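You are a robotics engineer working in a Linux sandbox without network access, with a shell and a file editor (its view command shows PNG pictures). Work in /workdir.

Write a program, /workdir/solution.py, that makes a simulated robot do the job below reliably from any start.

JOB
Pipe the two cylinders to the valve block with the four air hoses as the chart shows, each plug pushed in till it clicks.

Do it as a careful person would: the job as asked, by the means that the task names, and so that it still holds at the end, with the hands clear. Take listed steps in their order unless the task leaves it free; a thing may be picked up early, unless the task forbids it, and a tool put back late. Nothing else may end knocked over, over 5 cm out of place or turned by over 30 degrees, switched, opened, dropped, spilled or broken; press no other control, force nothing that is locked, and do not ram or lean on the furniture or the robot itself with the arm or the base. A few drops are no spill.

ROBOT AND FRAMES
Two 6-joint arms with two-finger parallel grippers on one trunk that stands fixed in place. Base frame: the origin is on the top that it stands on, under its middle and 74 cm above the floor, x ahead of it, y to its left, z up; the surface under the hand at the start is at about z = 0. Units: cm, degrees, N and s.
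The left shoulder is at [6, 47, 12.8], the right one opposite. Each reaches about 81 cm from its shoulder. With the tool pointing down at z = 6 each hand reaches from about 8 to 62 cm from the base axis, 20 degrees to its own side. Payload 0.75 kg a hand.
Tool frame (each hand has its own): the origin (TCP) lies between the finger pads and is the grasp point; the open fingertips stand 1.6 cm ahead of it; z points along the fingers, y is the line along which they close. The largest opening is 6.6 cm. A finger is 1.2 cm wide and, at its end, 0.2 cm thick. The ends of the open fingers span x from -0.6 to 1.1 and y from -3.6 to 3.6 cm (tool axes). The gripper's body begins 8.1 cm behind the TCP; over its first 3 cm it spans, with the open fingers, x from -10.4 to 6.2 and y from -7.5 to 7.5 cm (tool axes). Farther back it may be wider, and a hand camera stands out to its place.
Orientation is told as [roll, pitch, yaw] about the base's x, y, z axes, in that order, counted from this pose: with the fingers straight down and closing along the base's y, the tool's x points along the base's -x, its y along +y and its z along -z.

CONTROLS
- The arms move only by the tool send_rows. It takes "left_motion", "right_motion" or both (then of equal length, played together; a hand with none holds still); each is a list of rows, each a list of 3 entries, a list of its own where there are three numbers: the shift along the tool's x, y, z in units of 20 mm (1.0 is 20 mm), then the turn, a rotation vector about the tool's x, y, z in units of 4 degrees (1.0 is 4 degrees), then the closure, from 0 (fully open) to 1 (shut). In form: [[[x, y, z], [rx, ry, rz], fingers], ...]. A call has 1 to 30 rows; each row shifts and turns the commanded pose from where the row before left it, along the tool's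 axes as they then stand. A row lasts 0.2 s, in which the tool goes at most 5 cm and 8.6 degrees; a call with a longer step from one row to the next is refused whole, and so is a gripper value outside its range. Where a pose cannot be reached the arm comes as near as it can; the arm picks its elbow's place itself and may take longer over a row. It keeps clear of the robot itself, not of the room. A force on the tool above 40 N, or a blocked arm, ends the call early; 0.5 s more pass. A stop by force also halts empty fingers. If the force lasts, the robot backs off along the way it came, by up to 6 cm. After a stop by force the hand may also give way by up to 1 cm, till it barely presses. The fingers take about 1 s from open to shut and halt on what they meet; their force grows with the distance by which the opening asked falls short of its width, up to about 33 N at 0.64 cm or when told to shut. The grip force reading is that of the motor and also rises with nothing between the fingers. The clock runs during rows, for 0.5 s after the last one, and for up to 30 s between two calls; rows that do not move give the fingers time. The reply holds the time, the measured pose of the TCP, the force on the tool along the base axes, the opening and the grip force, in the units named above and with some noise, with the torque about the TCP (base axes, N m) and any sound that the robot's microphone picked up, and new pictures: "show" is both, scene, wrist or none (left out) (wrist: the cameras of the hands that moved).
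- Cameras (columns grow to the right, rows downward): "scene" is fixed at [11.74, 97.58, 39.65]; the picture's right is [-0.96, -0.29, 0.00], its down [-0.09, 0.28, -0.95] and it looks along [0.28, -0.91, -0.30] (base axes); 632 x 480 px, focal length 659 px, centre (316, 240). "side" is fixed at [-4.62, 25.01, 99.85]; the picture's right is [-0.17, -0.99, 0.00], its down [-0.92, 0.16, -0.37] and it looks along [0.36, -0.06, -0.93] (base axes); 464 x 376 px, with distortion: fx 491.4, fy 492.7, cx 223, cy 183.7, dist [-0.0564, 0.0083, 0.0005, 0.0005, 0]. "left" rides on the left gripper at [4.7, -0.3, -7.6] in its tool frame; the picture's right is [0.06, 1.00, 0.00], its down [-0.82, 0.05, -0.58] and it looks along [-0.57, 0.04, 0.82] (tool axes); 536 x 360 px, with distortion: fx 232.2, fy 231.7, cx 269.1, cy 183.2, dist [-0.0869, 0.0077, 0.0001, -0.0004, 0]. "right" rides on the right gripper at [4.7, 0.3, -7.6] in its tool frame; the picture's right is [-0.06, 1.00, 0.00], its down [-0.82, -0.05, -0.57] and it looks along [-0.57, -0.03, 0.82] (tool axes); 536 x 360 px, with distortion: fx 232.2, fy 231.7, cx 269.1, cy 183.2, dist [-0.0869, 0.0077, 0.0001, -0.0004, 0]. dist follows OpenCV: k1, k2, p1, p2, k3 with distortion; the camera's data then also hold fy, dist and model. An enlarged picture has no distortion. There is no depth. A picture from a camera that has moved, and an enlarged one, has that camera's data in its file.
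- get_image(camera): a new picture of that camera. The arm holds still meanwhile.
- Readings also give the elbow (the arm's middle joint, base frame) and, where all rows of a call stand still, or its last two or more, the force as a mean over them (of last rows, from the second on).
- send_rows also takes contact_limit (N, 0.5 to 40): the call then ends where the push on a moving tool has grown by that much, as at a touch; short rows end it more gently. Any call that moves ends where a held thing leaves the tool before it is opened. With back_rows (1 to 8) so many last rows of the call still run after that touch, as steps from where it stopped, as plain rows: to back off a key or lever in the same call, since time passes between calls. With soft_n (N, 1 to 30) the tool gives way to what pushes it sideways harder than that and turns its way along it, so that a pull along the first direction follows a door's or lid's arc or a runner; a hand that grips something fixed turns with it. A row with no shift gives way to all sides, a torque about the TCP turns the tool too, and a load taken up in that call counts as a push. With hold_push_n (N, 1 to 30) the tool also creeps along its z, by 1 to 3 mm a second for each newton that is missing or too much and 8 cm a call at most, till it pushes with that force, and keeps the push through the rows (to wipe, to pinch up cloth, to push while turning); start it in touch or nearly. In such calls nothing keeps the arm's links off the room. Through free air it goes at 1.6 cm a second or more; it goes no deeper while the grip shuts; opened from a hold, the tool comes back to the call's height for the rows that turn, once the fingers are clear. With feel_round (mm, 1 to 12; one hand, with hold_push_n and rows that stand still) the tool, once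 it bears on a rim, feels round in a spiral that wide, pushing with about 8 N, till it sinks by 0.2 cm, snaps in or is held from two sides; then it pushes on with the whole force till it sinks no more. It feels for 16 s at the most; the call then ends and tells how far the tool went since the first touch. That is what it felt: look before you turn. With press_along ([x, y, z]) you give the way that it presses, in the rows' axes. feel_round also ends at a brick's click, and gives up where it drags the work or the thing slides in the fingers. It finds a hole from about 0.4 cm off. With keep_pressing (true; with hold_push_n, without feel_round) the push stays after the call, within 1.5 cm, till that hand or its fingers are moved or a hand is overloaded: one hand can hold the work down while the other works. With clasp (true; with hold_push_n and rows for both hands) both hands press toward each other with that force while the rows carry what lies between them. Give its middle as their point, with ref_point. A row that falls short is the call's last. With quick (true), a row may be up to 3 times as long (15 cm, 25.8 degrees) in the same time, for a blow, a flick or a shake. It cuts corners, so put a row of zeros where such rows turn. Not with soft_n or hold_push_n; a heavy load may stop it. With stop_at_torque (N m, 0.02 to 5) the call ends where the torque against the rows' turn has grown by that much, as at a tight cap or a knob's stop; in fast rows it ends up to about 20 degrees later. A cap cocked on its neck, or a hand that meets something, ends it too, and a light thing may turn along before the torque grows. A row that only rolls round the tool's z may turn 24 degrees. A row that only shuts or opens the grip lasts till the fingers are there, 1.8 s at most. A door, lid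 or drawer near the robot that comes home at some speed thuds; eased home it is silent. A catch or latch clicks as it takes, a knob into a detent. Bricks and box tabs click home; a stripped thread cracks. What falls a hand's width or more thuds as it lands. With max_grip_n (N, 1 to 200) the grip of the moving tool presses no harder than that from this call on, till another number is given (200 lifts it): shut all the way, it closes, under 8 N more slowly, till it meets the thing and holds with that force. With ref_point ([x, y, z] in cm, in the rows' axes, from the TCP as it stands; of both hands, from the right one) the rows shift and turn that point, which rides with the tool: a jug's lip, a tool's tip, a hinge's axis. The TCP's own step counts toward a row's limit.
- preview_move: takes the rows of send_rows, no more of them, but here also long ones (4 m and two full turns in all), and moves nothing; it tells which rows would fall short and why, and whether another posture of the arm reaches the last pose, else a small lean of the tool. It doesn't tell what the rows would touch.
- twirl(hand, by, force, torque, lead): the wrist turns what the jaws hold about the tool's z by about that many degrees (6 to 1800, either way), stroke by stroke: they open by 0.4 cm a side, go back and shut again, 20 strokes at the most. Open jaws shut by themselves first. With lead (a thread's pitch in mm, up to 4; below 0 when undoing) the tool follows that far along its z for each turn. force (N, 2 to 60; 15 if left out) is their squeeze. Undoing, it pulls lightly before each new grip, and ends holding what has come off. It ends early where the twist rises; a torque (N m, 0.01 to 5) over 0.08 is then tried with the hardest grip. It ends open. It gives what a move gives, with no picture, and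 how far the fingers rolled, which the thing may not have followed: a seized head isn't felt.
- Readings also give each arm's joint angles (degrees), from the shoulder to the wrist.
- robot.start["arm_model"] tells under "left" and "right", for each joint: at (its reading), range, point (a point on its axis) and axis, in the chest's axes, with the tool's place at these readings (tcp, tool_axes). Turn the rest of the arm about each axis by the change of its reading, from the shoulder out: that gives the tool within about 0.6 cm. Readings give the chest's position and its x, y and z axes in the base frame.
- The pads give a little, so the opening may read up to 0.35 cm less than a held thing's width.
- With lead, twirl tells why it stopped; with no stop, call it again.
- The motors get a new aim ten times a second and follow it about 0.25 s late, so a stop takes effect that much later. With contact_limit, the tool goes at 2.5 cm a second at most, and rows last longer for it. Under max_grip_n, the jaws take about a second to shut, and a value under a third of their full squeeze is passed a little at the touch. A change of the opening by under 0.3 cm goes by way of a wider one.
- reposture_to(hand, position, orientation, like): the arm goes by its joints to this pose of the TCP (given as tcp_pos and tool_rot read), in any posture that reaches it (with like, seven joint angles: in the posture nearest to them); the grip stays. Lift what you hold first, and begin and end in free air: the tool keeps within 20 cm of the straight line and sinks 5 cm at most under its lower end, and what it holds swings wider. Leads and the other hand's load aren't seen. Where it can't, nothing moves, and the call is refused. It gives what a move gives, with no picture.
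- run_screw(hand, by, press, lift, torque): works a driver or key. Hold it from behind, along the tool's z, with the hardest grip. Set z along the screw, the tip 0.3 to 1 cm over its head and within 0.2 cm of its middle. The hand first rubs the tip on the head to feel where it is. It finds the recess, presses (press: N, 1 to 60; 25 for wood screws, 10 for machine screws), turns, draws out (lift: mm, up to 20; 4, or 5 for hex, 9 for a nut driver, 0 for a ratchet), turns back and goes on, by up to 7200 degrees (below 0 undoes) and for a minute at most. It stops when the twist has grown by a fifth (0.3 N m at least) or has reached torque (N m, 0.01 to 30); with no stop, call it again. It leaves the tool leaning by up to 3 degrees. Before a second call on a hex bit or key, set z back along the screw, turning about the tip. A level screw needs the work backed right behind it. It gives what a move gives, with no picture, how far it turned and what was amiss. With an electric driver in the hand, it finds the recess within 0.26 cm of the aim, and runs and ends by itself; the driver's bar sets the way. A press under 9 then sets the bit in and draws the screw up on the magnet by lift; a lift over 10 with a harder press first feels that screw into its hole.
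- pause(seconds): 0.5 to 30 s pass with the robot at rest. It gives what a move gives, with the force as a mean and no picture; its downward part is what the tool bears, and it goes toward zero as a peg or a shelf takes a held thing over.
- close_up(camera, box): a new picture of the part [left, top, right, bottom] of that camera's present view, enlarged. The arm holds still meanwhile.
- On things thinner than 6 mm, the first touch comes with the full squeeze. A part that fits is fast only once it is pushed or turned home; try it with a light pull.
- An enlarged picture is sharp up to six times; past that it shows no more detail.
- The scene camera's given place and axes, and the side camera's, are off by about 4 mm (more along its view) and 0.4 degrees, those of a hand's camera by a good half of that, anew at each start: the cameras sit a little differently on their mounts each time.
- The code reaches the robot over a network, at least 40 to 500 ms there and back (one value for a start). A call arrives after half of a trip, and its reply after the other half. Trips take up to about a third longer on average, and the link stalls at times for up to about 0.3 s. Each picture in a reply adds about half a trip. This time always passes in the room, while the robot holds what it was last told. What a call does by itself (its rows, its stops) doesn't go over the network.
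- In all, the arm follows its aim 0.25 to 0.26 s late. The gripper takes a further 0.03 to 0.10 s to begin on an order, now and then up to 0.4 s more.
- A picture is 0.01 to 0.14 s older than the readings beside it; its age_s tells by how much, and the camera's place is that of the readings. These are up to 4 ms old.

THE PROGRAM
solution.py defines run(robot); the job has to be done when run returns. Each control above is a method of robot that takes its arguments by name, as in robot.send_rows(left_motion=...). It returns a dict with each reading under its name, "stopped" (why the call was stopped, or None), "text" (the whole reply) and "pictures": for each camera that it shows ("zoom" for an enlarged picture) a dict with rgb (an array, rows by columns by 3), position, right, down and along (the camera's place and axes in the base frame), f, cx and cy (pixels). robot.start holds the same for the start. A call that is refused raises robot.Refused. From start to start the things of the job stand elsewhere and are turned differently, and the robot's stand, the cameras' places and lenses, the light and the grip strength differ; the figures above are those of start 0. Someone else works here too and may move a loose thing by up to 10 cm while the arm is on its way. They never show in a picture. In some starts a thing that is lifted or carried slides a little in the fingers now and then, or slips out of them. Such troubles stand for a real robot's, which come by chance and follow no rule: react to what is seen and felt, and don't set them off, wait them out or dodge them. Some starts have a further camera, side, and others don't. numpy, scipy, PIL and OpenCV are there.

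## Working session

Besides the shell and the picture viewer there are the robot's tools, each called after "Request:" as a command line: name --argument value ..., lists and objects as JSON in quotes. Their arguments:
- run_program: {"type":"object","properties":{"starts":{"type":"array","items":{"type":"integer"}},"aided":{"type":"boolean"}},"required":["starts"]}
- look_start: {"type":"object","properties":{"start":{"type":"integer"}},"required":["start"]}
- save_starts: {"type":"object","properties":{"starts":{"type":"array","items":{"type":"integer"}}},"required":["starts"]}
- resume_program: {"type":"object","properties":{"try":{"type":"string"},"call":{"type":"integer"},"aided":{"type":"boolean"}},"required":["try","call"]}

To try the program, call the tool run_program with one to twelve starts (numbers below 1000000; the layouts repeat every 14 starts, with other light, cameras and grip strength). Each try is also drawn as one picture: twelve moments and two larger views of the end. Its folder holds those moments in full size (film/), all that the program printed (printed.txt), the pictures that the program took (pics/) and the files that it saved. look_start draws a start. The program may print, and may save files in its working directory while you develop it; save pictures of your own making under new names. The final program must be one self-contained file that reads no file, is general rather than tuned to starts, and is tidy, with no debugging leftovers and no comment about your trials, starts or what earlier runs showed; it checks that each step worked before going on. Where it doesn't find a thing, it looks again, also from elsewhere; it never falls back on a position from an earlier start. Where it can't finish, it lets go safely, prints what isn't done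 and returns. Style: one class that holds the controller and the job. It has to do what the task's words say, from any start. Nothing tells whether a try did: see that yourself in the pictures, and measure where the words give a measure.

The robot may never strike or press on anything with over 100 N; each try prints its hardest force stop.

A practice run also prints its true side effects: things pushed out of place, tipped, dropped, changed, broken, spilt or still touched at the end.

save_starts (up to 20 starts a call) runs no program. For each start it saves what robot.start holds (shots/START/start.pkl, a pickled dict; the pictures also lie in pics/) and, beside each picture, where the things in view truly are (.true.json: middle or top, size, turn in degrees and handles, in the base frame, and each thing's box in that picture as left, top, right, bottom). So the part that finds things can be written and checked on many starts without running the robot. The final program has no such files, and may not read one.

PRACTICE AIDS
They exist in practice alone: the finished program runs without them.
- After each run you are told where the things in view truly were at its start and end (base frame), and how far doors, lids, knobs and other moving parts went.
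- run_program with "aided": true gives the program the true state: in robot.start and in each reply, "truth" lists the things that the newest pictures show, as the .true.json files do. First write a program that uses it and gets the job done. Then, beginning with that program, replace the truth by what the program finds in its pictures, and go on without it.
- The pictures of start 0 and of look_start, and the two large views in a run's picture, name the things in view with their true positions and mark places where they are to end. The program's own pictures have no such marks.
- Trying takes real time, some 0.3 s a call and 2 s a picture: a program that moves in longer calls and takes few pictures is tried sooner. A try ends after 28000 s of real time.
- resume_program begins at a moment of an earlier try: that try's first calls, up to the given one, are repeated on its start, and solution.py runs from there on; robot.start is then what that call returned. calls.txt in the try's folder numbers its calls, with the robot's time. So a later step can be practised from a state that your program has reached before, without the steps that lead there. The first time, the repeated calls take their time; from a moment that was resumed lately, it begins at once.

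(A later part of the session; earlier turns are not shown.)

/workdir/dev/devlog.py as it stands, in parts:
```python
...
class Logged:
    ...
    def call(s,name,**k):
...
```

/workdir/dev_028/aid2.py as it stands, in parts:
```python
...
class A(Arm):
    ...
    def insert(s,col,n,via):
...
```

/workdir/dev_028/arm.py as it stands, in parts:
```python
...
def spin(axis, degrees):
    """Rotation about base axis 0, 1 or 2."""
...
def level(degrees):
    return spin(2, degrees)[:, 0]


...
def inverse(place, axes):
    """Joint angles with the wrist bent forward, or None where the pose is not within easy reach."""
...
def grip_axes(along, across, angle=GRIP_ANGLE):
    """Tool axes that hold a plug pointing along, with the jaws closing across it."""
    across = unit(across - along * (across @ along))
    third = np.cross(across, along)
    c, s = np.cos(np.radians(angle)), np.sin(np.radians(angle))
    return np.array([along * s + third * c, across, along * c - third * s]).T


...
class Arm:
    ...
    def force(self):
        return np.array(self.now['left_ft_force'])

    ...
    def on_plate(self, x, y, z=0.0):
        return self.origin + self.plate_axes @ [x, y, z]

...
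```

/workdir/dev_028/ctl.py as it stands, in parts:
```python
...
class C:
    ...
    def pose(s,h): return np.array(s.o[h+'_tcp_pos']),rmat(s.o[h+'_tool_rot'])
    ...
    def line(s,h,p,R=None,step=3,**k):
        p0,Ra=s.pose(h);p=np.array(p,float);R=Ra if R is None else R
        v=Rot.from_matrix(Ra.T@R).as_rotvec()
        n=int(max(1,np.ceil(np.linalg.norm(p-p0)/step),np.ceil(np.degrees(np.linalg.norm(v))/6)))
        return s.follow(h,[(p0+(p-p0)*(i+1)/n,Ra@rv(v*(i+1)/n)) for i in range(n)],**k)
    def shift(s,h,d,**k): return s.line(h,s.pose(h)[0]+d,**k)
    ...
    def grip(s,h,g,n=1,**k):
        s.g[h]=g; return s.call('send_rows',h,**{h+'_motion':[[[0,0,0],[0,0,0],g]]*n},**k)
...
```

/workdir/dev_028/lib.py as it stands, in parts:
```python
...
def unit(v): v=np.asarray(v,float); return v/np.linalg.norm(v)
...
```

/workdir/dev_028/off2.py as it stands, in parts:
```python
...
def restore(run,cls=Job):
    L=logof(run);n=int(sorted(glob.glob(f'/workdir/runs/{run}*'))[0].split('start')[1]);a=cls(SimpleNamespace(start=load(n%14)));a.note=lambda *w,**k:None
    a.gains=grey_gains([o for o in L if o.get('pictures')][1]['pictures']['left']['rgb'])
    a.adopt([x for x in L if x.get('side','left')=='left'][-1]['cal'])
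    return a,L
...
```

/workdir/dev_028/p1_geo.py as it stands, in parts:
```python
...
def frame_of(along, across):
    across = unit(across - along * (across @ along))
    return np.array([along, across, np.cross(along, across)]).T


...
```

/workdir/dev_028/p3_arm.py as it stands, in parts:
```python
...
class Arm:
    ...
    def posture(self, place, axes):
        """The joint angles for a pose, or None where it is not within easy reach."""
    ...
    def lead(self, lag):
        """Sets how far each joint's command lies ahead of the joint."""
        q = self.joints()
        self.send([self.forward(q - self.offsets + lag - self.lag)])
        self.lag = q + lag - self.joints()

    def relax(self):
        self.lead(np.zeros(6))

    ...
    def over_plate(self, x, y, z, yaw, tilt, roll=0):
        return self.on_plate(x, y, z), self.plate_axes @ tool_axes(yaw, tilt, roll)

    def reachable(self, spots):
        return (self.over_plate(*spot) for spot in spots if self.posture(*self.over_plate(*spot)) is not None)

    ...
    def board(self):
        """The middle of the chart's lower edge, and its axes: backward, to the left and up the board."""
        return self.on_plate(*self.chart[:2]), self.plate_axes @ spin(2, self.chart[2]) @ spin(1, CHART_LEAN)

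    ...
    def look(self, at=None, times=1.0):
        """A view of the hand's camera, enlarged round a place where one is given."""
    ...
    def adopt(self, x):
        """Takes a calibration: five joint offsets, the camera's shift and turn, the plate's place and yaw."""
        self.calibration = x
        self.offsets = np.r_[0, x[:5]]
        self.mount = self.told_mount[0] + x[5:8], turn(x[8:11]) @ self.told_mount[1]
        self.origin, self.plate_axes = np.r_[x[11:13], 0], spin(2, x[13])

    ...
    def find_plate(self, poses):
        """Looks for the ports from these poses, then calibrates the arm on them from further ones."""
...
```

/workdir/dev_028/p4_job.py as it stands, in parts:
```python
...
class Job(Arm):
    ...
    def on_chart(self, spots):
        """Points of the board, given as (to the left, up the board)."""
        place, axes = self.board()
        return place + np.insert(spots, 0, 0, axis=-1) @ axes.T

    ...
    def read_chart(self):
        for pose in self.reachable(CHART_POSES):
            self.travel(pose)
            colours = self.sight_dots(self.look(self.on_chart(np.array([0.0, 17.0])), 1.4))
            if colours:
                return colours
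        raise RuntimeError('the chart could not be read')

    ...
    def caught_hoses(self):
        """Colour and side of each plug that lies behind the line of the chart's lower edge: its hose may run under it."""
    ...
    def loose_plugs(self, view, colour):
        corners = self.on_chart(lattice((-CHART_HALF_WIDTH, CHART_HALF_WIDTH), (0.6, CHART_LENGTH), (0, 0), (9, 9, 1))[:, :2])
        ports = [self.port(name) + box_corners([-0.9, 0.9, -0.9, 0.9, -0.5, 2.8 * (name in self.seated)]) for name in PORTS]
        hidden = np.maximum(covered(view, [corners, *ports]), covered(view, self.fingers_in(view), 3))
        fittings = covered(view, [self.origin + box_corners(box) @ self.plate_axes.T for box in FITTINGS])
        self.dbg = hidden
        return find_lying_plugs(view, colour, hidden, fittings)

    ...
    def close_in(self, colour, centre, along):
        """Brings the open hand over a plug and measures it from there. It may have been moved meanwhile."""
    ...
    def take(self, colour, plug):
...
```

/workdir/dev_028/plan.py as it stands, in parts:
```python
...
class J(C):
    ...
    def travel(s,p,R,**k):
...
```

View /workdir/v/a.png

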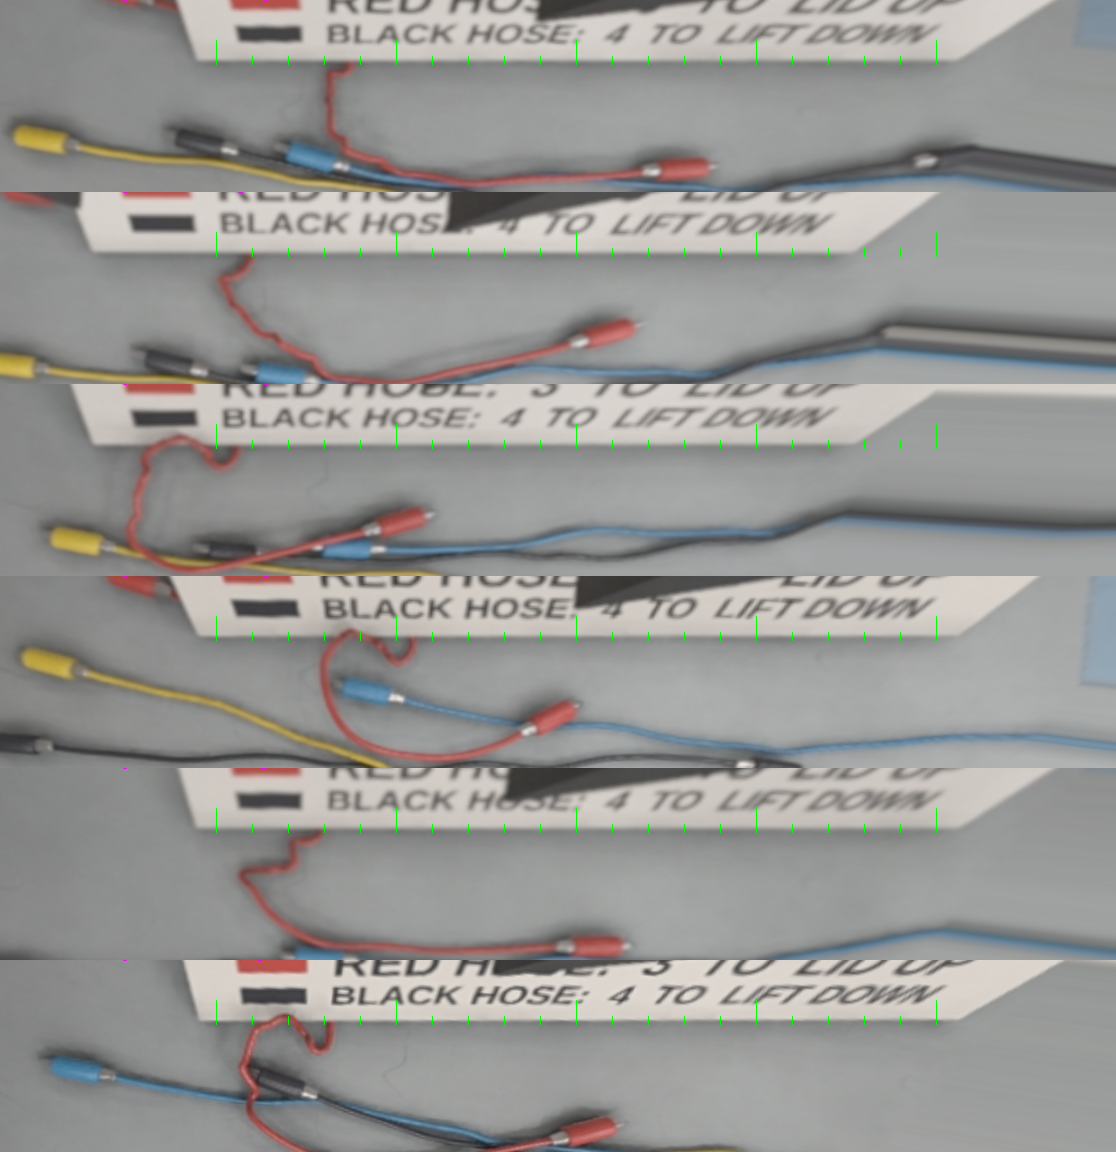

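```bash
cd /workdir; for r in 022_start4 023_start11 024_start0; do echo == $r; grep -E "draw_clear|steady|red hose|left_mean|right_mean|TROUBLE" runs/$r/printed.txt | grep -v PIC | cut -c1-170 | tail -34; done; sed -n '/def steady_chart/,/def loose_plugs/p' dev_024/p4_job.py
```

```text
== 022_start4
35 steady_chart<run 66.8 [ 26.47 -28.43  16.99] F [-4.7, -1.6, 1.2] w 4.61 R  
36 steady_chart<run 69.1 [ 30.86 -27.84   8.98] F [-4.9, -0.9, 1.5] w 4.61 R  
37 steady_chart<run 71.6 [ 30.56 -20.15   9.02] F [-6.1, -1.9, 2.0] w 4.61 R  
38 steady_chart<run 73.3 [ 30.71 -20.11   9.05] F [-3.4, -1.6, 2.2] w 0.26 R  
       [('red hose', [50.8, 41.6, 0.7], 135.0, 90), ('red hose', [45.5, 1.1, 0.7], -1.0, 90), ('air line', [57.9, 15.3, 13.3], -89.0, 0)]
52 draw_clear<take 94.0 [26.92 26.4   2.01] F [1.2, -0.7, -3.6] w 1.19   
53 draw_clear<take 98.9 [27.39 31.53  2.46] F [3.9, 0.1, -2.1] w 1.12   
left_mean force: [3.28, -6.85, -2.82]
right_mean force: [-0.71, 2.39, 1.24]
       [('red hose', [51.1, 46.7, 1.2], -174.0, 77), ('red hose', [47.0, 17.0, 0.7], -164.0, 90), ('air line', [57.6, 15.7, 13.3], -89.0, 0)]
55 draw_clear<take 100.8 [ 30.38 -19.56   9.06] F [-1.3, 1.3, 2.5] w 0.26 R  
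56 draw_clear<take 105.7 [27.05 39.16  2.23] F [1.2, -1.0, -1.5] w 1.12   
left_mean force: [3.46, -0.39, -2.09]
right_mean force: [-0.76, 0.93, 2.32]
       [('red hose', [50.7, 54.3, 0.9], -174.0, 76), ('red hose', [46.9, 16.5, 0.6], 26.0, 90), ('air line', [57.6, 15.6, 13.3], -89.0, 0)]
58 draw_clear<take 107.6 [ 30.38 -19.58   9.05] F [-0.8, 0.9, 2.5] w 0.26 R  
59 draw_clear<take 112.5 [27.05 46.76  2.69] F [-4.0, -1.8, 0.2] w 1.12   
left_mean force: [-2.8, -1.11, 0.12]
right_mean force: [-0.74, 1.02, 2.19]
       [('red hose', [50.7, 61.9, 1.4], -171.0, 75), ('red hose', [46.0, 22.0, 0.7], 2.0, 90), ('air line', [57.6, 15.6, 13.3], -89.0, 0)]
61 draw_clear<take 114.4 [ 30.39 -19.59   9.05] F [0.1, 0.2, 2.9] w 0.26 R  
== 023_start11
35 steady_chart<run 58.7 [ 26.27 -28.4   16.78] F [-5.8, -2.2, 1.2] w 4.6 R  
36 steady_chart<run 60.5 [ 30.89 -27.98   8.88] F [-5.9, -0.9, 2.4] w 4.6 R  
37 steady_chart<run 62.8 [ 30.53 -20.15   8.98] F [-6.0, -3.9, 2.2] w 4.6 R  
38 steady_chart<run 64.4 [ 30.68 -20.08   9.11] F [-5.5, -3.2, 0.7] w 0.25 R  
       [('red hose', [51.1, 41.8, 0.7], 115.0, 92), ('red hose', [45.5, 1.5, 0.7], 1.0, 90), ('air line', [57.8, 15.6, 13.3], -89.0, 0)]
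52 draw_clear<take 81.2 [26.38 25.84  1.91] F [-0.4, -1.7, -4.4] w 1.17   
53 draw_clear<take 85.8 [26.71 28.22  2.27] F [3.6, -9.9, -1.5] w 1.17   
left_mean force: [3.35, -8.08, -2.52]
right_mean force: [-1.73, 4.15, 0.71]
       [('red hose', [51.3, 44.1, 1.3], 118.0, 91), ('red hose', [44.9, 3.5, 0.7], -179.0, 90), ('air line', [57.6, 16.4, 13.6], -91.0, 1)]
55 draw_clear<take 87.2 [ 29.42 -18.47   9.15] F [-1.9, 5.9, 0.8] w 0.27 R  
56 draw_clear<take 89.9 [26.54 35.24  2.22] F [-0.1, 1.0, 0.4] w 1.17  stopped in row 11 (right hand): the held thing left the tool; the commanded pose is now th 
left_mean force: [4.35, -6.44, -2.34]
right_mean force: [-1.23, 3.43, 0.88]
       [('red hose', [51.1, 51.2, 1.2], 126.0, 91), ('red hose', [45.2, 11.7, 0.7], 3.0, 90), ('air line', [57.2, 23.5, 13.3], -92.0, 0)]
58 draw_clear<take 91.2 [ 30.92 -20.15   9.09] F [-0.5, -0.8, 0.1] w 0.0 R  
59 draw_clear<take 95.9 [26.29 42.24  2.03] F [-4.1, -2.4, 2.1] w 1.17   
left_mean force: [-2.4, -1.42, 0.6]
right_mean force: [-1.65, -0.83, 0.44]
       [('red hose', [50.9, 58.2, 1.1], 105.0, 92), ('red hose', [44.4, 18.7, 0.7], 4.0, 90), ('air line', [56.3, 28.5, 13.3], -94.0, 0)]
61 draw_clear<take 97.2 [ 30.94 -20.13   9.12] F [-1.5, 0.4, 0.0] w 0.0 R  
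== 024_start0
35 steady_chart<run 65.8 [ 26.36 -28.24  16.99] F [-5.2, -1.1, 0.7] w 4.6 R  
36 steady_chart<run 68.1 [ 30.92 -28.04   8.97] F [-5.5, -2.2, 1.7] w 4.6 R  
37 steady_chart<run 71.1 [ 30.47 -19.03   8.91] F [-5.0, -1.9, 2.0] w 4.6 R  
38 steady_chart<run 72.8 [ 30.54 -19.04   8.91] F [-5.5, -3.2, 2.0] w 0.24 R  
       [('red hose', [51.8, 42.2, 0.7], -37.0, 89), ('red hose', [46.4, 0.9, 0.7], -4.0, 90), ('air line', [58.3, 15.1, 13.3], -90.0, 0)] [0.02, 0.08, 0.05] [ 40.6   26.8
       [('red hose', [51.8, 42.2, 0.7], -40.0, 89), ('red hose', [46.4, 0.9, 0.7], -4.0, 90), ('air line', [58.3, 15.1, 13.3], -90.0, 0)] [0.01, 0.12, 0.03] [ 40.36  29.6
       [('red hose', [51.9, 42.2, 0.7], 173.0, 90), ('red hose', [46.4, 0.9, 0.7], -4.0, 90), ('air line', [58.3, 15.1, 13.3], -90.0, 0)] [0.12, 0.06, 0.05] [ 40.36  29.8
       [('red hose', [51.9, 42.2, 0.7], 173.0, 90), ('red hose', [46.9, 1.4, 0.7], -14.0, 90), ('air line', [58.3, 15.1, 13.3], -90.0, 0)] [0.09, 0.06, 0.01] [ 40.09  28.
       [('red hose', [51.9, 42.2, 0.7], 172.0, 90), ('red hose', [47.3, 2.4, 0.7], -8.0, 90), ('air line', [58.3, 15.1, 13.3], -90.0, 0)] [-0.01, -0.15, -0.12] [ 39.15  2
       [('red hose', [51.8, 42.2, 0.7], 172.0, 90), ('red hose', [47.4, 3.9, 0.7], -17.0, 86), ('air line', [58.2, 15.2, 13.3], -89.0, 0)] [0.07, 0.02, 0.04] [ 38.14  26.
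       [('red hose', [51.7, 42.2, 0.7], 172.0, 90), ('red hose', [47.4, 5.2, 0.8], -45.0, 83), ('air line', [58.0, 15.2, 13.3], -89.0, 0)] [0.06, 0.06, -0.03] [ 37.44  25
       [('red hose', [51.7, 42.2, 0.7], -19.0, 90), ('red hose', [47.3, 6.2, 0.8], -138.0, 81), ('air line', [57.8, 15.3, 13.3], -89.0, 0)] [0.15, 0.07, -0.09] [ 37.23  2
       [('red hose', [51.7, 42.3, 0.7], -16.0, 90), ('red hose', [47.4, 7.1, 0.9], -165.0, 79), ('air line', [57.9, 15.3, 13.3], -89.0, 0)] [0.06, -0.04, -0.07] [ 36.89  
       [('red hose', [48.9, 40.6, 0.7], 152.0, 90), ('red hose', [46.3, 5.9, 0.7], 6.0, 90), ('air line', [55.9, 15.8, 13.3], -83.0, 0)] [-0.09, -0.07, -0.02] [ 39.46  19
       [('red hose', [48.9, 40.6, 0.7], 152.0, 90), ('red hose', [46.3, 5.9, 0.7], 6.0, 90), ('air line', [55.9, 15.8, 13.3], -83.0, 0)] [-0.02, -0.14, 0.01] [28.15  1.68
    def steady_chart(self):
        """Takes hold of the chart, which is light and would follow a hose that is drawn from under it."""
        beside, around = self.pinch_poses()
        self.closure = 0.3
        self.travel((beside[0] + [-4, 0, 9], beside[1]))
        self.line(*beside, step=1.5)
        self.line(*around, step=1.0)
        self.creep(np.zeros(3), around[0], 0, within=0.2, tries=2)
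        self.grip(0)
        self.note('pinched', self.opening(), self.pose()[0] - around[0], turn_between(around[1], self.pose()[1]))

    def leave_chart(self):
        beside = self.pinch_poses()[0]
        self.grip(4.6)
        self.line(*beside, step=1.5)
        self.travel((beside[0] + [-4, 0, 9], beside[1]), RIGHT_REST)

    # Taking a plug

    def fingers_in(self, view):
        return view.tool[0] + finger_points(self.opening()) @ view.tool[1].T

    def loose_plugs(self, view, colour):
```

```bash
cd /workdir; for r in 017_start0 018_start0 019_start0 020_start0 023_start0; do echo == $r; grep -E "draw|steady|red hose|left_mean|right_mean|TROUBLE|pull" runs/$r/printed.txt | grep -v PIC | cut -c1-150 | tail -14; done; sed -n '/def pinch_poses/,/def steady_chart/p' dev_024/p4_job.py
```

```text
== 017_start0
32 draw_clear<take 51.3 [27.76 26.65  1.79] F [0.3, -0.8, -3.7] w 1.16  
33 draw_clear<take 53.4 [26.91 30.43  2.39] F [5.1, -3.1, -2.4] w 1.16  
35 draw_clear<take 56.0 [26.04 34.71  2.3 ] F [4.9, -2.7, -2.5] w 1.16  
37 draw_clear<take 58.5 [24.56 38.79  2.23] F [5.2, -0.1, -2.3] w 1.16  
39 draw_clear<take 61.1 [22.2  42.78  2.15] F [4.2, -0.4, -2.6] w 1.16  
41 draw_clear<take 64.0 [18.15 45.89  2.35] F [4.7, 1.0, -2.7] w 1.16  
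43 draw_clear<take 66.8 [13.3  47.97  2.36] F [3.0, 1.4, -1.8] w 1.16  
45 draw_clear<take 69.2 [10.27 47.86  2.51] F [3.8, 0.8, -2.0] w 1.16  
47 draw_clear<take 71.3 [10.02 47.62 14.12] F [0.1, -1.1, -4.6] w 1.16  
== 018_start0
35 steady_chart<run 64.9 [ 26.42 -28.28  16.93] F [-4.5, -1.5, 0.8] w 4.62 R  
36 steady_chart<run 67.2 [ 30.88 -28.     8.9 ] F [-6.7, -1.3, 2.4] w 4.62 R  
37 steady_chart<run 69.7 [ 30.56 -20.     9.03] F [-6.9, -2.5, 2.5] w 4.62 R  
38 steady_chart<run 71.4 [ 30.58 -19.99   8.97] F [-4.2, -3.0, 2.0] w 0.28 R  
55 draw_clear<take 93.1 [27.89 26.46  1.73] F [0.3, 0.0, -2.5] w 1.15   
56 draw_clear<take 95.2 [26.79 28.36  2.24] F [3.4, -7.9, -3.4] w 1.15   
59 draw_clear<take 97.5 [ 29.52 -18.64   8.96] F [-1.8, 5.2, 1.4] w 0.28 R  
60 draw_clear<take 99.9 [26.83 31.26  2.29] F [0.5, -19.3, -2.1] w 1.15   
63 draw_clear<take 102.3 [ 27.83 -16.72   9.  ] F [-0.8, 11.6, 2.2] w 0.31 R  
64 draw_clear<take 103.8 [26.59 31.08  2.22] F [-3.3, -2.4, -0.4] w 1.15  stopped in row 4 (left hand): the arm was blocked; the commanded pose is now
    self.draw_clear()
  File "/workdir/dev/exp1.py", line 11, in draw_clear
== 019_start0
== 020_start0
39 draw_clear<take 61.7 [-11.18   3.05   7.42] F [7.5, -2.0, -1.8] w 1.15   
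       [('red hose', [36.7, 37.4, 0.7], 169.0, 90), ('red hose', [11.4, 17.8, 6.2], 110.0, 90)]
41 draw_clear<take 63.6 [-13.47   2.81   7.47] F [6.1, -3.4, -0.7] w 1.15   
       [('red hose', [36.3, 36.4, 1.0], 172.0, 69), ('red hose', [9.2, 17.6, 6.3], 109.0, 90)]
43 draw_clear<take 65.3 [-13.99   3.13   7.54] F [8.1, -2.9, -1.8] w 1.15   
       [('red hose', [36.2, 36.2, 1.1], 173.0, 65), ('red hose', [8.7, 17.9, 6.4], 117.0, 90)]
45 draw_clear<take 67.3 [-16.45   2.87   7.6 ] F [4.1, -3.9, -1.4] w 1.15   
       [('red hose', [34.7, 34.7, 1.5], 160.0, 54), ('red hose', [6.3, 17.6, 6.4], 112.0, 90)]
47 draw_clear<take 69.0 [-17.74   2.99   7.52] F [3.9, -3.9, -0.7] w 1.15   
       [('red hose', [33.1, 34.3, 2.0], 177.0, 50), ('red hose', [5.0, 17.8, 6.4], 110.0, 90)]
49 draw_clear<take 70.8 [-18.62   3.01   7.53] F [5.4, -3.2, -0.6] w 1.15   
       [('red hose', [32.6, 34.0, 2.2], -180.0, 47), ('red hose', [4.1, 17.8, 6.3], 116.0, 90)]
51 draw_clear<take 72.7 [-19.73   3.02   7.34] F [11.5, -2.3, -0.3] w 1.15   
       [('red hose', [32.9, 33.6, 2.6], -172.0, 50), ('red hose', [3.0, 17.8, 6.2], 131.0, 89)]
== 023_start0
left_mean force: [3.27, -7.14, -2.97]
right_mean force: [-2.42, 2.85, 0.95]
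       [('red hose', [52.1, 44.3, 1.2], -40.0, 90), ('red hose', [46.1, 3.2, 0.7], -177.0, 90), ('air line', [56.9, 16.7, 13.4], -90.0, 0)]
55 draw_clear<take 99.9 [ 28.97 -18.27   8.81] F [-2.0, 5.1, 1.5] w 0.23 R  
56 draw_clear<take 104.9 [28.59 31.18  2.73] F [-2.3, -1.7, 0.1] w 1.17  stopped in row 20 (left hand): the arm was blocked; the commanded pose is now
left_mean force: [2.72, -14.99, -1.21]
right_mean force: [-1.93, 11.97, 1.65]
       [('red hose', [52.5, 46.4, 1.7], -36.0, 92), ('red hose', [44.4, 7.8, 0.7], -174.0, 90), ('air line', [55.6, 19.0, 13.7], -93.0, 1)]
58 draw_clear<take 106.8 [ 26.59 -15.69   8.87] F [-0.1, 1.0, 0.4] w 0.37 R  
59 draw_clear<take 112.0 [28.27 39.87  2.57] F [-0.8, -0.2, -0.2] w 0.0  stopped in row 20 (left hand): the held thing left the tool; the commanded po
left_mean force: [-2.78, -9.25, 0.24]
right_mean force: [-0.73, 6.53, -0.34]
       [('red hose', [48.7, 46.6, 0.8], 0.0, 96), ('red hose', [42.8, 8.1, 0.7], -159.0, 90), ('air line', [52.9, 19.7, 13.3], -85.0, 0)]
61 draw_clear<take 113.9 [ 26.73 -15.78   8.84] F [-1.7, -2.1, -0.2] w 0.27 R  
    def pinch_poses(self):
        """The hand beside the board's right edge, and with that edge between its fingers."""
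        backward, _, upward = self.board()[1].T
        axes = frame_of(-upward, -backward)
        return [(self.on_chart(np.array([inset - CHART_HALF_WIDTH, 10.5])) + backward * 0.15, axes) for inset in (-7, 1)]

    def steady_chart(self):
```

```bash
cd /workdir/dev; cat > exp1.py <<'E'
from devlog import *
class E(X):
    MAXT=1
    def shot(s):
        r=s.call('get_image',camera='scene');print('      ',[(t['centre']) for t in r.get('truth') or [] if t['name'] in(s.col+' hose plug','air line chart')],[t['yaw'] for t in r.get('truth') or [] if t['name']=='air line chart'],s.now['right_tcp_pos'],s.now['right_ft_force'],s.now['left_ft_force'],s.now['right_gripper_width'])
    def pinch_poses(self):
        edge = 1 if self.side == 'left' else -1
        backward, _, upward = self.board()[1].T
        axes = frame_of(-upward, backward * edge)
        return [(self.on_chart(np.array([edge * (CHART_HALF_WIDTH + gap), 10.5])), axes) for gap in (6, -3.5)]
    def steady_chart(self):
        beside, around = self.pinch_poses()
        self.closure = 0.0
        self.travel((beside[0] + [-4, 0, 9], beside[1]))
        self.line(*beside, step=1.5)
        self.look()
        self.line(*around, step=1.5)
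        self.look()
        self.grip(0)
        self.lead(self.lag + [0, 3, 0, 0, 0, 0])
    def leave_chart(self):
        beside = self.pinch_poses()[0]
        self.relax()
        self.grip(6.6)
        self.line(*beside, step=1.5)
        self.travel((beside[0] + [-4, 0, 9], beside[1]))
    def haul(s,goal,axes,most=17):
        for k in range(16):
            way=goal-s.pose()[0]
            if np.linalg.norm(way)<1.5 or -s.force()@unit(way)>most: break
            try: s.line(s.pose()[0]+way*min(1,2.5/np.linalg.norm(way)),axes,step=1.)
            except RuntimeError as e: print(e);break
            s.shot()
    def run(s):
        h=type(s)(s.robot,'right');h.line(*RIGHT_REST)
        s.find_plate((np.array([x, y, 30.0]), FINGERS_DOWN) for x, y in ((22, 17), (28, 17), (17, 20), (24, 27), (26, 7), (34, 17)))
        s.wanted=s.read_chart()
        caught=s.caught_hoses();print(caught)
        h.adopt(np.r_[np.zeros(11), s.calibration[11:]]);h.chart=s.chart
        if ('red',1) not in caught:
            h.col=s.col='blue'
            h.find_plate(h.reachable(((0, -13, 27, 10, 5, 15), (3, -10, 24, 10, 0, 35), (-2, -10, 28, 20, 0, 25))))
            s.steady_chart();s.shot()
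            h.travel(h.over_plate(20,-27,20,20,10))
            c=[p for p in h.loose_plugs(h.look(),'blue') if p[0]>.7 and p[2][1]<0];print(c)
            plug=h.close_in('blue',*c[0][1:])
            h.shift=lambda by,**k:Arm.shift(h,by/4,**k)
            h.take('blue',plug);h.shot();del h.shift
            h.haul(h.pose()[0]+[-2,-8,0],None);h.haul(h.pose()[0]+[-6,4,0],None)
            h.grip(3);h.shift(UP*8);h.travel(h.over_plate(20,-22,20,20,10));h.look();s.leave_chart();s.shot()
            return
        s.col='red'
        s.travel(s.over_plate(14,4,27,0,0))
        c=[p for p in s.loose_plugs(s.look(),'red') if p[0]>.8 and p[2][1]<0]
        plug=s.close_in('red',*c[0][1:]);s.take('red',plug);s.held=None
        p,R=s.pose();ax=s.plate_axes@grip_axes(level(125),np.cross(level(125),UP));ax2=s.plate_axes@grip_axes(level(95),np.cross(level(95),UP))
        via=[(s.on_plate(18,0,9),s.plate_axes@spin(2,-60)@s.plate_axes.T@R),(s.on_plate(17,14,6),ax)]
        s.travel(*via,arches=(0,));s.shot()
        h.steady_chart();s.shot()
        s.line(s.on_plate(21.5,26,4),ax2);s.shot()
        s.haul(s.on_plate(22.5,48,4),ax2);s.relax();s.shot()
        s.travel((s.on_plate(19,26,8),ax2),via[1],via[0],(s.on_plate(19,-3,3),via[0][1]),arches=(0,))
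        s.grip(3);s.shift(UP*8);s.closure=0.;s.travel(s.over_plate(19,16,22,0,0));s.look();s.travel(s.over_plate(20,29,22,0,0));s.shot()
        c=[p for p in s.loose_plugs(s.look(),'red') if p[0]>.7 and p[2][1]>0];print(c)
        plug=s.close_in('red',*c[0][1:])
        s.shift=lambda by,**k:Arm.shift(s,by/4,**k)
        s.take('red',plug);s.shot();del s.shift
        s.haul(s.pose()[0]+[-2,14,0],None);s.relax();s.shot()
        s.line(s.on_plate(22,30,2.5));s.grip(3);s.shift(UP*8);s.closure=0.;h.leave_chart();s.travel(s.over_plate(17,16,24,0,0));s.look();s.shot()
E
cat > /tmp/t.py <<'E'
import sys;sys.path.insert(0,'/workdir/dev')
from dry import *
from exp1 import E
a,L=restore('029_start5',E)
for side in('left','right'):
  h=E(a.robot,side)
  for row in(17.5,22.5,27.5):
    h.adopt(np.r_[np.zeros(11),row,14.5,0]);b,c=h.pinch_poses()
    print(side,row,[h.posture(*p) is not None for p in ((b[0]+[-4,0,9],b[1]),b,c)],h.inverse(*c).round(),h.inverse(b[0]+[-4,0,9],b[1]).round())
E
python3 /tmp/t.py
```

```text
left 17.5 [True, True, True] [  -7.   39.  102.   85.   94. -110.] [ -21.   25.  106.   76.  106. -102.]
left 22.5 [True, True, True] [  -6.   45.   88.   86.   94. -103.] [-19.  32.  93.  79. 105. -95.]
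left 27.5 [True, True, True] [ -5.  53.  71.  87.  94. -94.] [-17.  40.  78.  82. 105. -88.]
right 17.5 [True, True, True] [ -30.   47.   84. -111.   68.  105.] [ -21.   25.  106. -104.   74.  102.]
right 22.5 [True, True, True] [ -27.   54.   69. -106.   68.   95.] [ -19.   32.   93. -101.   75.   95.]
right 27.5 [True, True, True] [ -25.   64.   48. -100.   67.   83.] [-17.  40.  78. -98.  75.  88.]
```

Request:
run_program --starts '[0,11,10,5]' --aided true

```text
start 0: the program crashed; ended at 97 s after 56 calls; force stops 1, the hardest at 40 N; side effects: al red hose b is still touched; al chart is still touched; picture: runs/031_start0/film.png
truly, at the start (base frame, cm): blue air hose middle [42.6, 6.4, 0.3]; blue hose plug middle [43.2, 27.4, 0.6], turned 179.0 degrees; blue hose plug middle [42.2, -14.5, 0.6], turned 0.0 degrees; yellow air hose middle [38.0, 21.1, 0.3]; yellow hose plug middle [39.2, 42.0, 0.6], turned -4.0 degrees; yellow hose plug middle [36.8, 0.2, 0.6], turned 177.0 degrees; red air hose middle [48.9, 21.5, 0.4]; red hose plug middle [51.7, 42.2, 0.7], turned -12.0 degrees; red hose plug middle [46.3, 0.8, 0.6], turned 175.0 degrees; black air hose middle [41.3, 12.7, 0.5]; black hose plug middle [40.7, 33.6, 0.6], turned -180.0 degrees; black hose plug middle [45.4, -7.7, 0.6], turned 19.0 degrees; air line chart middle [58.2, 15.1, 13.3], turned -90.0 degrees; plug-in relay middle [31.8, -22.8, 2.0], turned -90.0 degrees; red fuse middle [25.8, -22.8, 1.9], turned -90.0 degrees; terminal plug middle [19.8, -26.0, 1.7], turned -90.0 degrees
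truly, at the end (base frame, cm): blue air hose middle [42.6, 6.4, 0.3]; blue hose plug middle [43.2, 27.4, 0.6], turned 179.0 degrees; blue hose plug middle [42.2, -14.5, 0.6], turned 0.0 degrees; yellow air hose middle [38.0, 21.1, 0.3]; yellow hose plug middle [39.2, 42.0, 0.6], turned -4.0 degrees; yellow hose plug middle [36.8, 0.2, 0.6], turned 177.0 degrees; red air hose middle [50.8, 27.1, 2.3]; red hose plug middle [50.7, 41.9, 0.7], turned 15.0 degrees; red hose plug middle [45.1, 16.0, 3.7], turned 140.0 degrees; black air hose middle [41.3, 12.7, 0.5]; black hose plug middle [40.7, 33.6, 0.6], turned -180.0 degrees; black hose plug middle [45.4, -7.7, 0.6], turned 19.0 degrees; air line chart middle [59.2, 14.7, 13.3], turned -93.0 degrees; plug-in relay middle [31.8, -22.8, 2.0], turned -90.0 degrees; main board middle [43.8, -30.0, 2.5], turned -90.0 degrees; plug-in relay middle [31.8, -27.6, 2.0], turned -90.0 degrees

Traceback (most recent call last):
  File "solution.py", line 3, in run
    def run(robot): E(robot).go()
                    ~~~~~~~~~~~^^
  File "/workdir/dev/devlog.py", line 37, in go
    try: s.run()
         ~~~~~^^
  File "/workdir/dev/exp1.py", line 62, in run
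    s.travel((s.on_plate(19,26,8),ax2),via[1],via[0],(s.on_plate(19,-3,3),via[0][1]),arches=(0,))
    ~~~~~~~~^^^^^^^^^^^^^^^^^^^^^^^^^^^^^^^^^^^^^^^^^^^^^^^^^^^^^^^^^^^^^^^^^^^^^^^^^^^^^^^^^^^^^
  File "/workdir/dev/p3_arm.py", line 213, in travel
    return self.follow(postures + [path[-1]])
           ~~~~~~~~~~~^^^^^^^^^^^^^^^^^^^^^^^
  File "/workdir/dev/p3_arm.py", line 129, in follow
    reply = self.send(aims, **options)
  File "/workdir/dev/p3_arm.py", line 116, in send
    raise RuntimeError(reply['stopped'])
RuntimeError: stopped in row 25 (left hand): the force on the tool passed its limit at 40 N (the readings are from after the stop); the commanded pose is now the measured one

start 11: the program crashed; ended at 99 s after 74 calls; force stops 1, the hardest at 43 N; side effects: al red hose b is still touched; al chart is still touched; picture: runs/031_start11/film.png
truly, at the start (base frame, cm): blue air hose middle [44.1, 6.8, 0.3]; blue hose plug middle [43.0, 27.7, 0.6], turned -177.0 degrees; blue hose plug middle [45.4, -14.2, 0.6], turned 3.0 degrees; yellow air hose middle [35.5, 14.9, 1.4]; yellow hose plug middle [31.8, 35.0, 1.9], turned -104.0 degrees; yellow hose plug middle [36.7, -5.9, 0.6], turned 0.0 degrees; red air hose middle [47.6, 21.4, 0.4]; red hose plug middle [50.2, 42.2, 0.7], turned -16.0 degrees; red hose plug middle [45.5, 0.7, 0.7], turned 173.0 degrees; black air hose middle [38.0, 23.2, 0.3]; black hose plug middle [36.0, 44.1, 0.6], turned -171.0 degrees; black hose plug middle [40.0, 2.3, 0.6], turned 5.0 degrees; plug-in relay middle [31.8, -22.8, 2.0], turned -90.0 degrees; red fuse middle [25.8, -22.8, 1.9], turned -90.0 degrees; terminal plug middle [19.8, -26.0, 1.7], turned -90.0 degrees; plug-in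 relay middle [31.8, -27.6, 2.0], turned -90.0 degrees
truly, at the end (base frame, cm): blue air hose middle [45.1, 12.4, 0.3]; blue hose plug middle [44.6, 33.2, 0.7], turned -172.0 degrees; blue hose plug middle [43.3, -8.5, 0.7], turned 173.0 degrees; yellow air hose middle [35.5, 14.9, 1.4]; yellow hose plug middle [31.8, 35.0, 1.9], turned -104.0 degrees; yellow hose plug middle [36.7, -5.9, 0.6], turned 0.0 degrees; red air hose middle [49.3, 28.5, 3.5]; red hose plug middle [50.9, 42.8, 0.8], turned 5.0 degrees; red hose plug middle [44.7, 15.4, 5.0], turned -82.0 degrees; black air hose middle [38.0, 23.2, 0.3]; black hose plug middle [36.0, 44.1, 0.6], turned -171.0 degrees; black hose plug middle [40.0, 2.3, 0.6], turned 5.0 degrees; air line chart middle [59.1, 14.4, 13.3], turned -93.0 degrees; plug-in relay middle [31.8, -22.8, 2.0], turned -90.0 degrees; main board middle [43.8, -30.0, 2.5], turned -90.0 degrees; plug-in relay middle [31.8, -27.6, 2.0], turned -90.0 degrees

Traceback (most recent call last):
  File "solution.py", line 3, in run
    def run(robot): E(robot).go()
                    ~~~~~~~~~~~^^
  File "/workdir/dev/devlog.py", line 37, in go
    try: s.run()
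         ~~~~~^^
  File "/workdir/dev/exp1.py", line 62, in run
    s.travel((s.on_plate(19,26,8),ax2),via[1],via[0],(s.on_plate(19,-3,3),via[0][1]),arches=(0,))
    ~~~~~~~~^^^^^^^^^^^^^^^^^^^^^^^^^^^^^^^^^^^^^^^^^^^^^^^^^^^^^^^^^^^^^^^^^^^^^^^^^^^^^^^^^^^^^
  File "/workdir/dev/p3_arm.py", line 213, in travel
    return self.follow(postures + [path[-1]])
           ~~~~~~~~~~~^^^^^^^^^^^^^^^^^^^^^^^
  File "/workdir/dev/p3_arm.py", line 129, in follow
    reply = self.send(aims, **options)
  File "/workdir/dev/p3_arm.py", line 116, in send
    raise RuntimeError(reply['stopped'])
RuntimeError: stopped in row 25 (left hand): the force on the tool passed its limit at 43 N (the readings are from after the stop); the commanded pose is now the measured one

start 10: the program ran to its end; ended at 144 s after 108 calls; force stops 0; side effects: none; picture: runs/031_start10/film.png
truly, at the start (base frame, cm): blue air hose middle [47.8, 4.8, 0.3]; blue hose plug middle [47.9, 25.8, 0.6], turned 179.0 degrees; blue hose plug middle [47.9, -16.2, 0.6], turned 0.0 degrees; yellow air hose middle [42.2, 22.7, 0.3]; yellow hose plug middle [47.0, 43.0, 0.6], turned -11.0 degrees; yellow hose plug middle [39.3, 2.1, 0.6], turned -178.0 degrees; red air hose middle [52.8, 20.4, 0.4]; red hose plug middle [55.3, 41.1, 0.7], turned 176.0 degrees; red hose plug middle [50.8, -0.2, 0.7], turned -4.0 degrees; black air hose middle [42.8, 23.6, 0.3]; black hose plug middle [41.9, 44.5, 0.6], turned 180.0 degrees; black hose plug middle [44.3, 2.7, 0.6], turned -4.0 degrees; red fuse middle [30.8, -22.8, 1.9], turned -90.0 degrees; plug-in relay middle [36.8, -22.8, 2.0], turned -90.0 degrees; terminal plug middle [24.8, -26.0, 1.7], turned -90.0 degrees; yellow fuse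 middle [30.8, -27.6, 1.9], turned -90.0 degrees
truly, at the end (base frame, cm): blue air hose middle [47.7, 4.8, 0.3]; blue hose plug middle [47.3, 25.8, 0.7], turned -1.0 degrees; blue hose plug middle [47.7, -16.2, 0.7], turned 180.0 degrees; yellow air hose middle [42.2, 22.7, 0.3]; yellow hose plug middle [47.0, 43.0, 0.6], turned -11.0 degrees; yellow hose plug middle [39.3, 2.1, 0.6], turned -178.0 degrees; red air hose middle [49.5, 29.3, 2.1]; red hose plug middle [51.0, 46.2, 0.7], turned -160.0 degrees; red hose plug middle [47.7, 16.0, 1.7], turned -97.0 degrees; black air hose middle [42.8, 23.6, 0.3]; black hose plug middle [41.9, 44.5, 0.6], turned 180.0 degrees; black hose plug middle [44.3, 2.7, 0.6], turned -4.0 degrees; main board middle [48.8, -30.0, 2.5], turned -90.0 degrees; air line chart middle [62.8, 16.0, 13.3], turned -88.0 degrees; plug-in relay middle [36.8, -22.8, 2.0], turned -90.0 degrees; plug-in relay middle [36.8, -27.6, 2.0], turned -90.0 degrees

start 5: the program ran to its end; ended at 126 s after 86 calls; force stops 0; side effects: none; picture: runs/031_start5/film.png
truly, at the start (base frame, cm): blue air hose middle [47.0, 8.8, 0.4]; blue hose plug middle [42.5, 29.0, 0.6], turned -158.0 degrees; blue hose plug middle [52.3, -11.0, 0.7], turned 14.0 degrees; yellow air hose middle [36.9, 22.0, 0.3]; yellow hose plug middle [37.1, 43.0, 0.6], turned -1.0 degrees; yellow hose plug middle [36.5, 1.0, 0.6], turned 179.0 degrees; red air hose middle [46.2, 20.1, 0.3]; red hose plug middle [45.8, 41.0, 0.6], turned 2.0 degrees; red hose plug middle [46.4, -0.9, 0.6], turned -179.0 degrees; black air hose middle [40.4, 20.5, 0.3]; black hose plug middle [40.6, 41.4, 0.7], turned 179.0 degrees; black hose plug middle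 [40.1, -0.5, 0.7], turned -1.0 degrees; plug-in relay middle [31.8, -37.2, 2.0], turned -90.0 degrees; relay unit chassis middle [30.3, -56.0, 4.1], turned -90.0 degrees; plug-in relay middle [31.8, -32.4, 2.0], turned -90.0 degrees; power converter middle [25.8, -37.2, 1.8], turned -90.0 degrees
truly, at the end (base frame, cm): blue air hose middle [44.2, 4.8, 0.5]; blue hose plug middle [41.9, 25.1, 0.7], turned -173.0 degrees; blue hose plug middle [49.6, -13.0, 0.7], turned -109.0 degrees; yellow air hose middle [36.9, 22.0, 0.3]; yellow hose plug middle [37.1, 43.0, 0.6], turned -1.0 degrees; yellow hose plug middle [36.5, 1.0, 0.6], turned 179.0 degrees; red air hose middle [45.2, 20.2, 0.3]; red hose plug middle [45.9, 41.0, 0.7], turned 2.0 degrees; red hose plug middle [41.6, -0.4, 0.6], turned 172.0 degrees; black air hose middle [40.4, 20.5, 0.3]; black hose plug middle [40.6, 41.4, 0.7], turned 179.0 degrees; black hose plug middle [40.1, -0.5, 0.7], turned 179.0 degrees; plug-in relay middle [31.8, -22.8, 2.0], turned -90.0 degrees; air line chart middle [57.8, 14.5, 13.3], turned -93.0 degrees; main board middle [43.8, -30.0, 2.5], turned -90.0 degrees; plug-in relay middle [31.8, -27.6, 2.0], turned -90.0 degrees
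```

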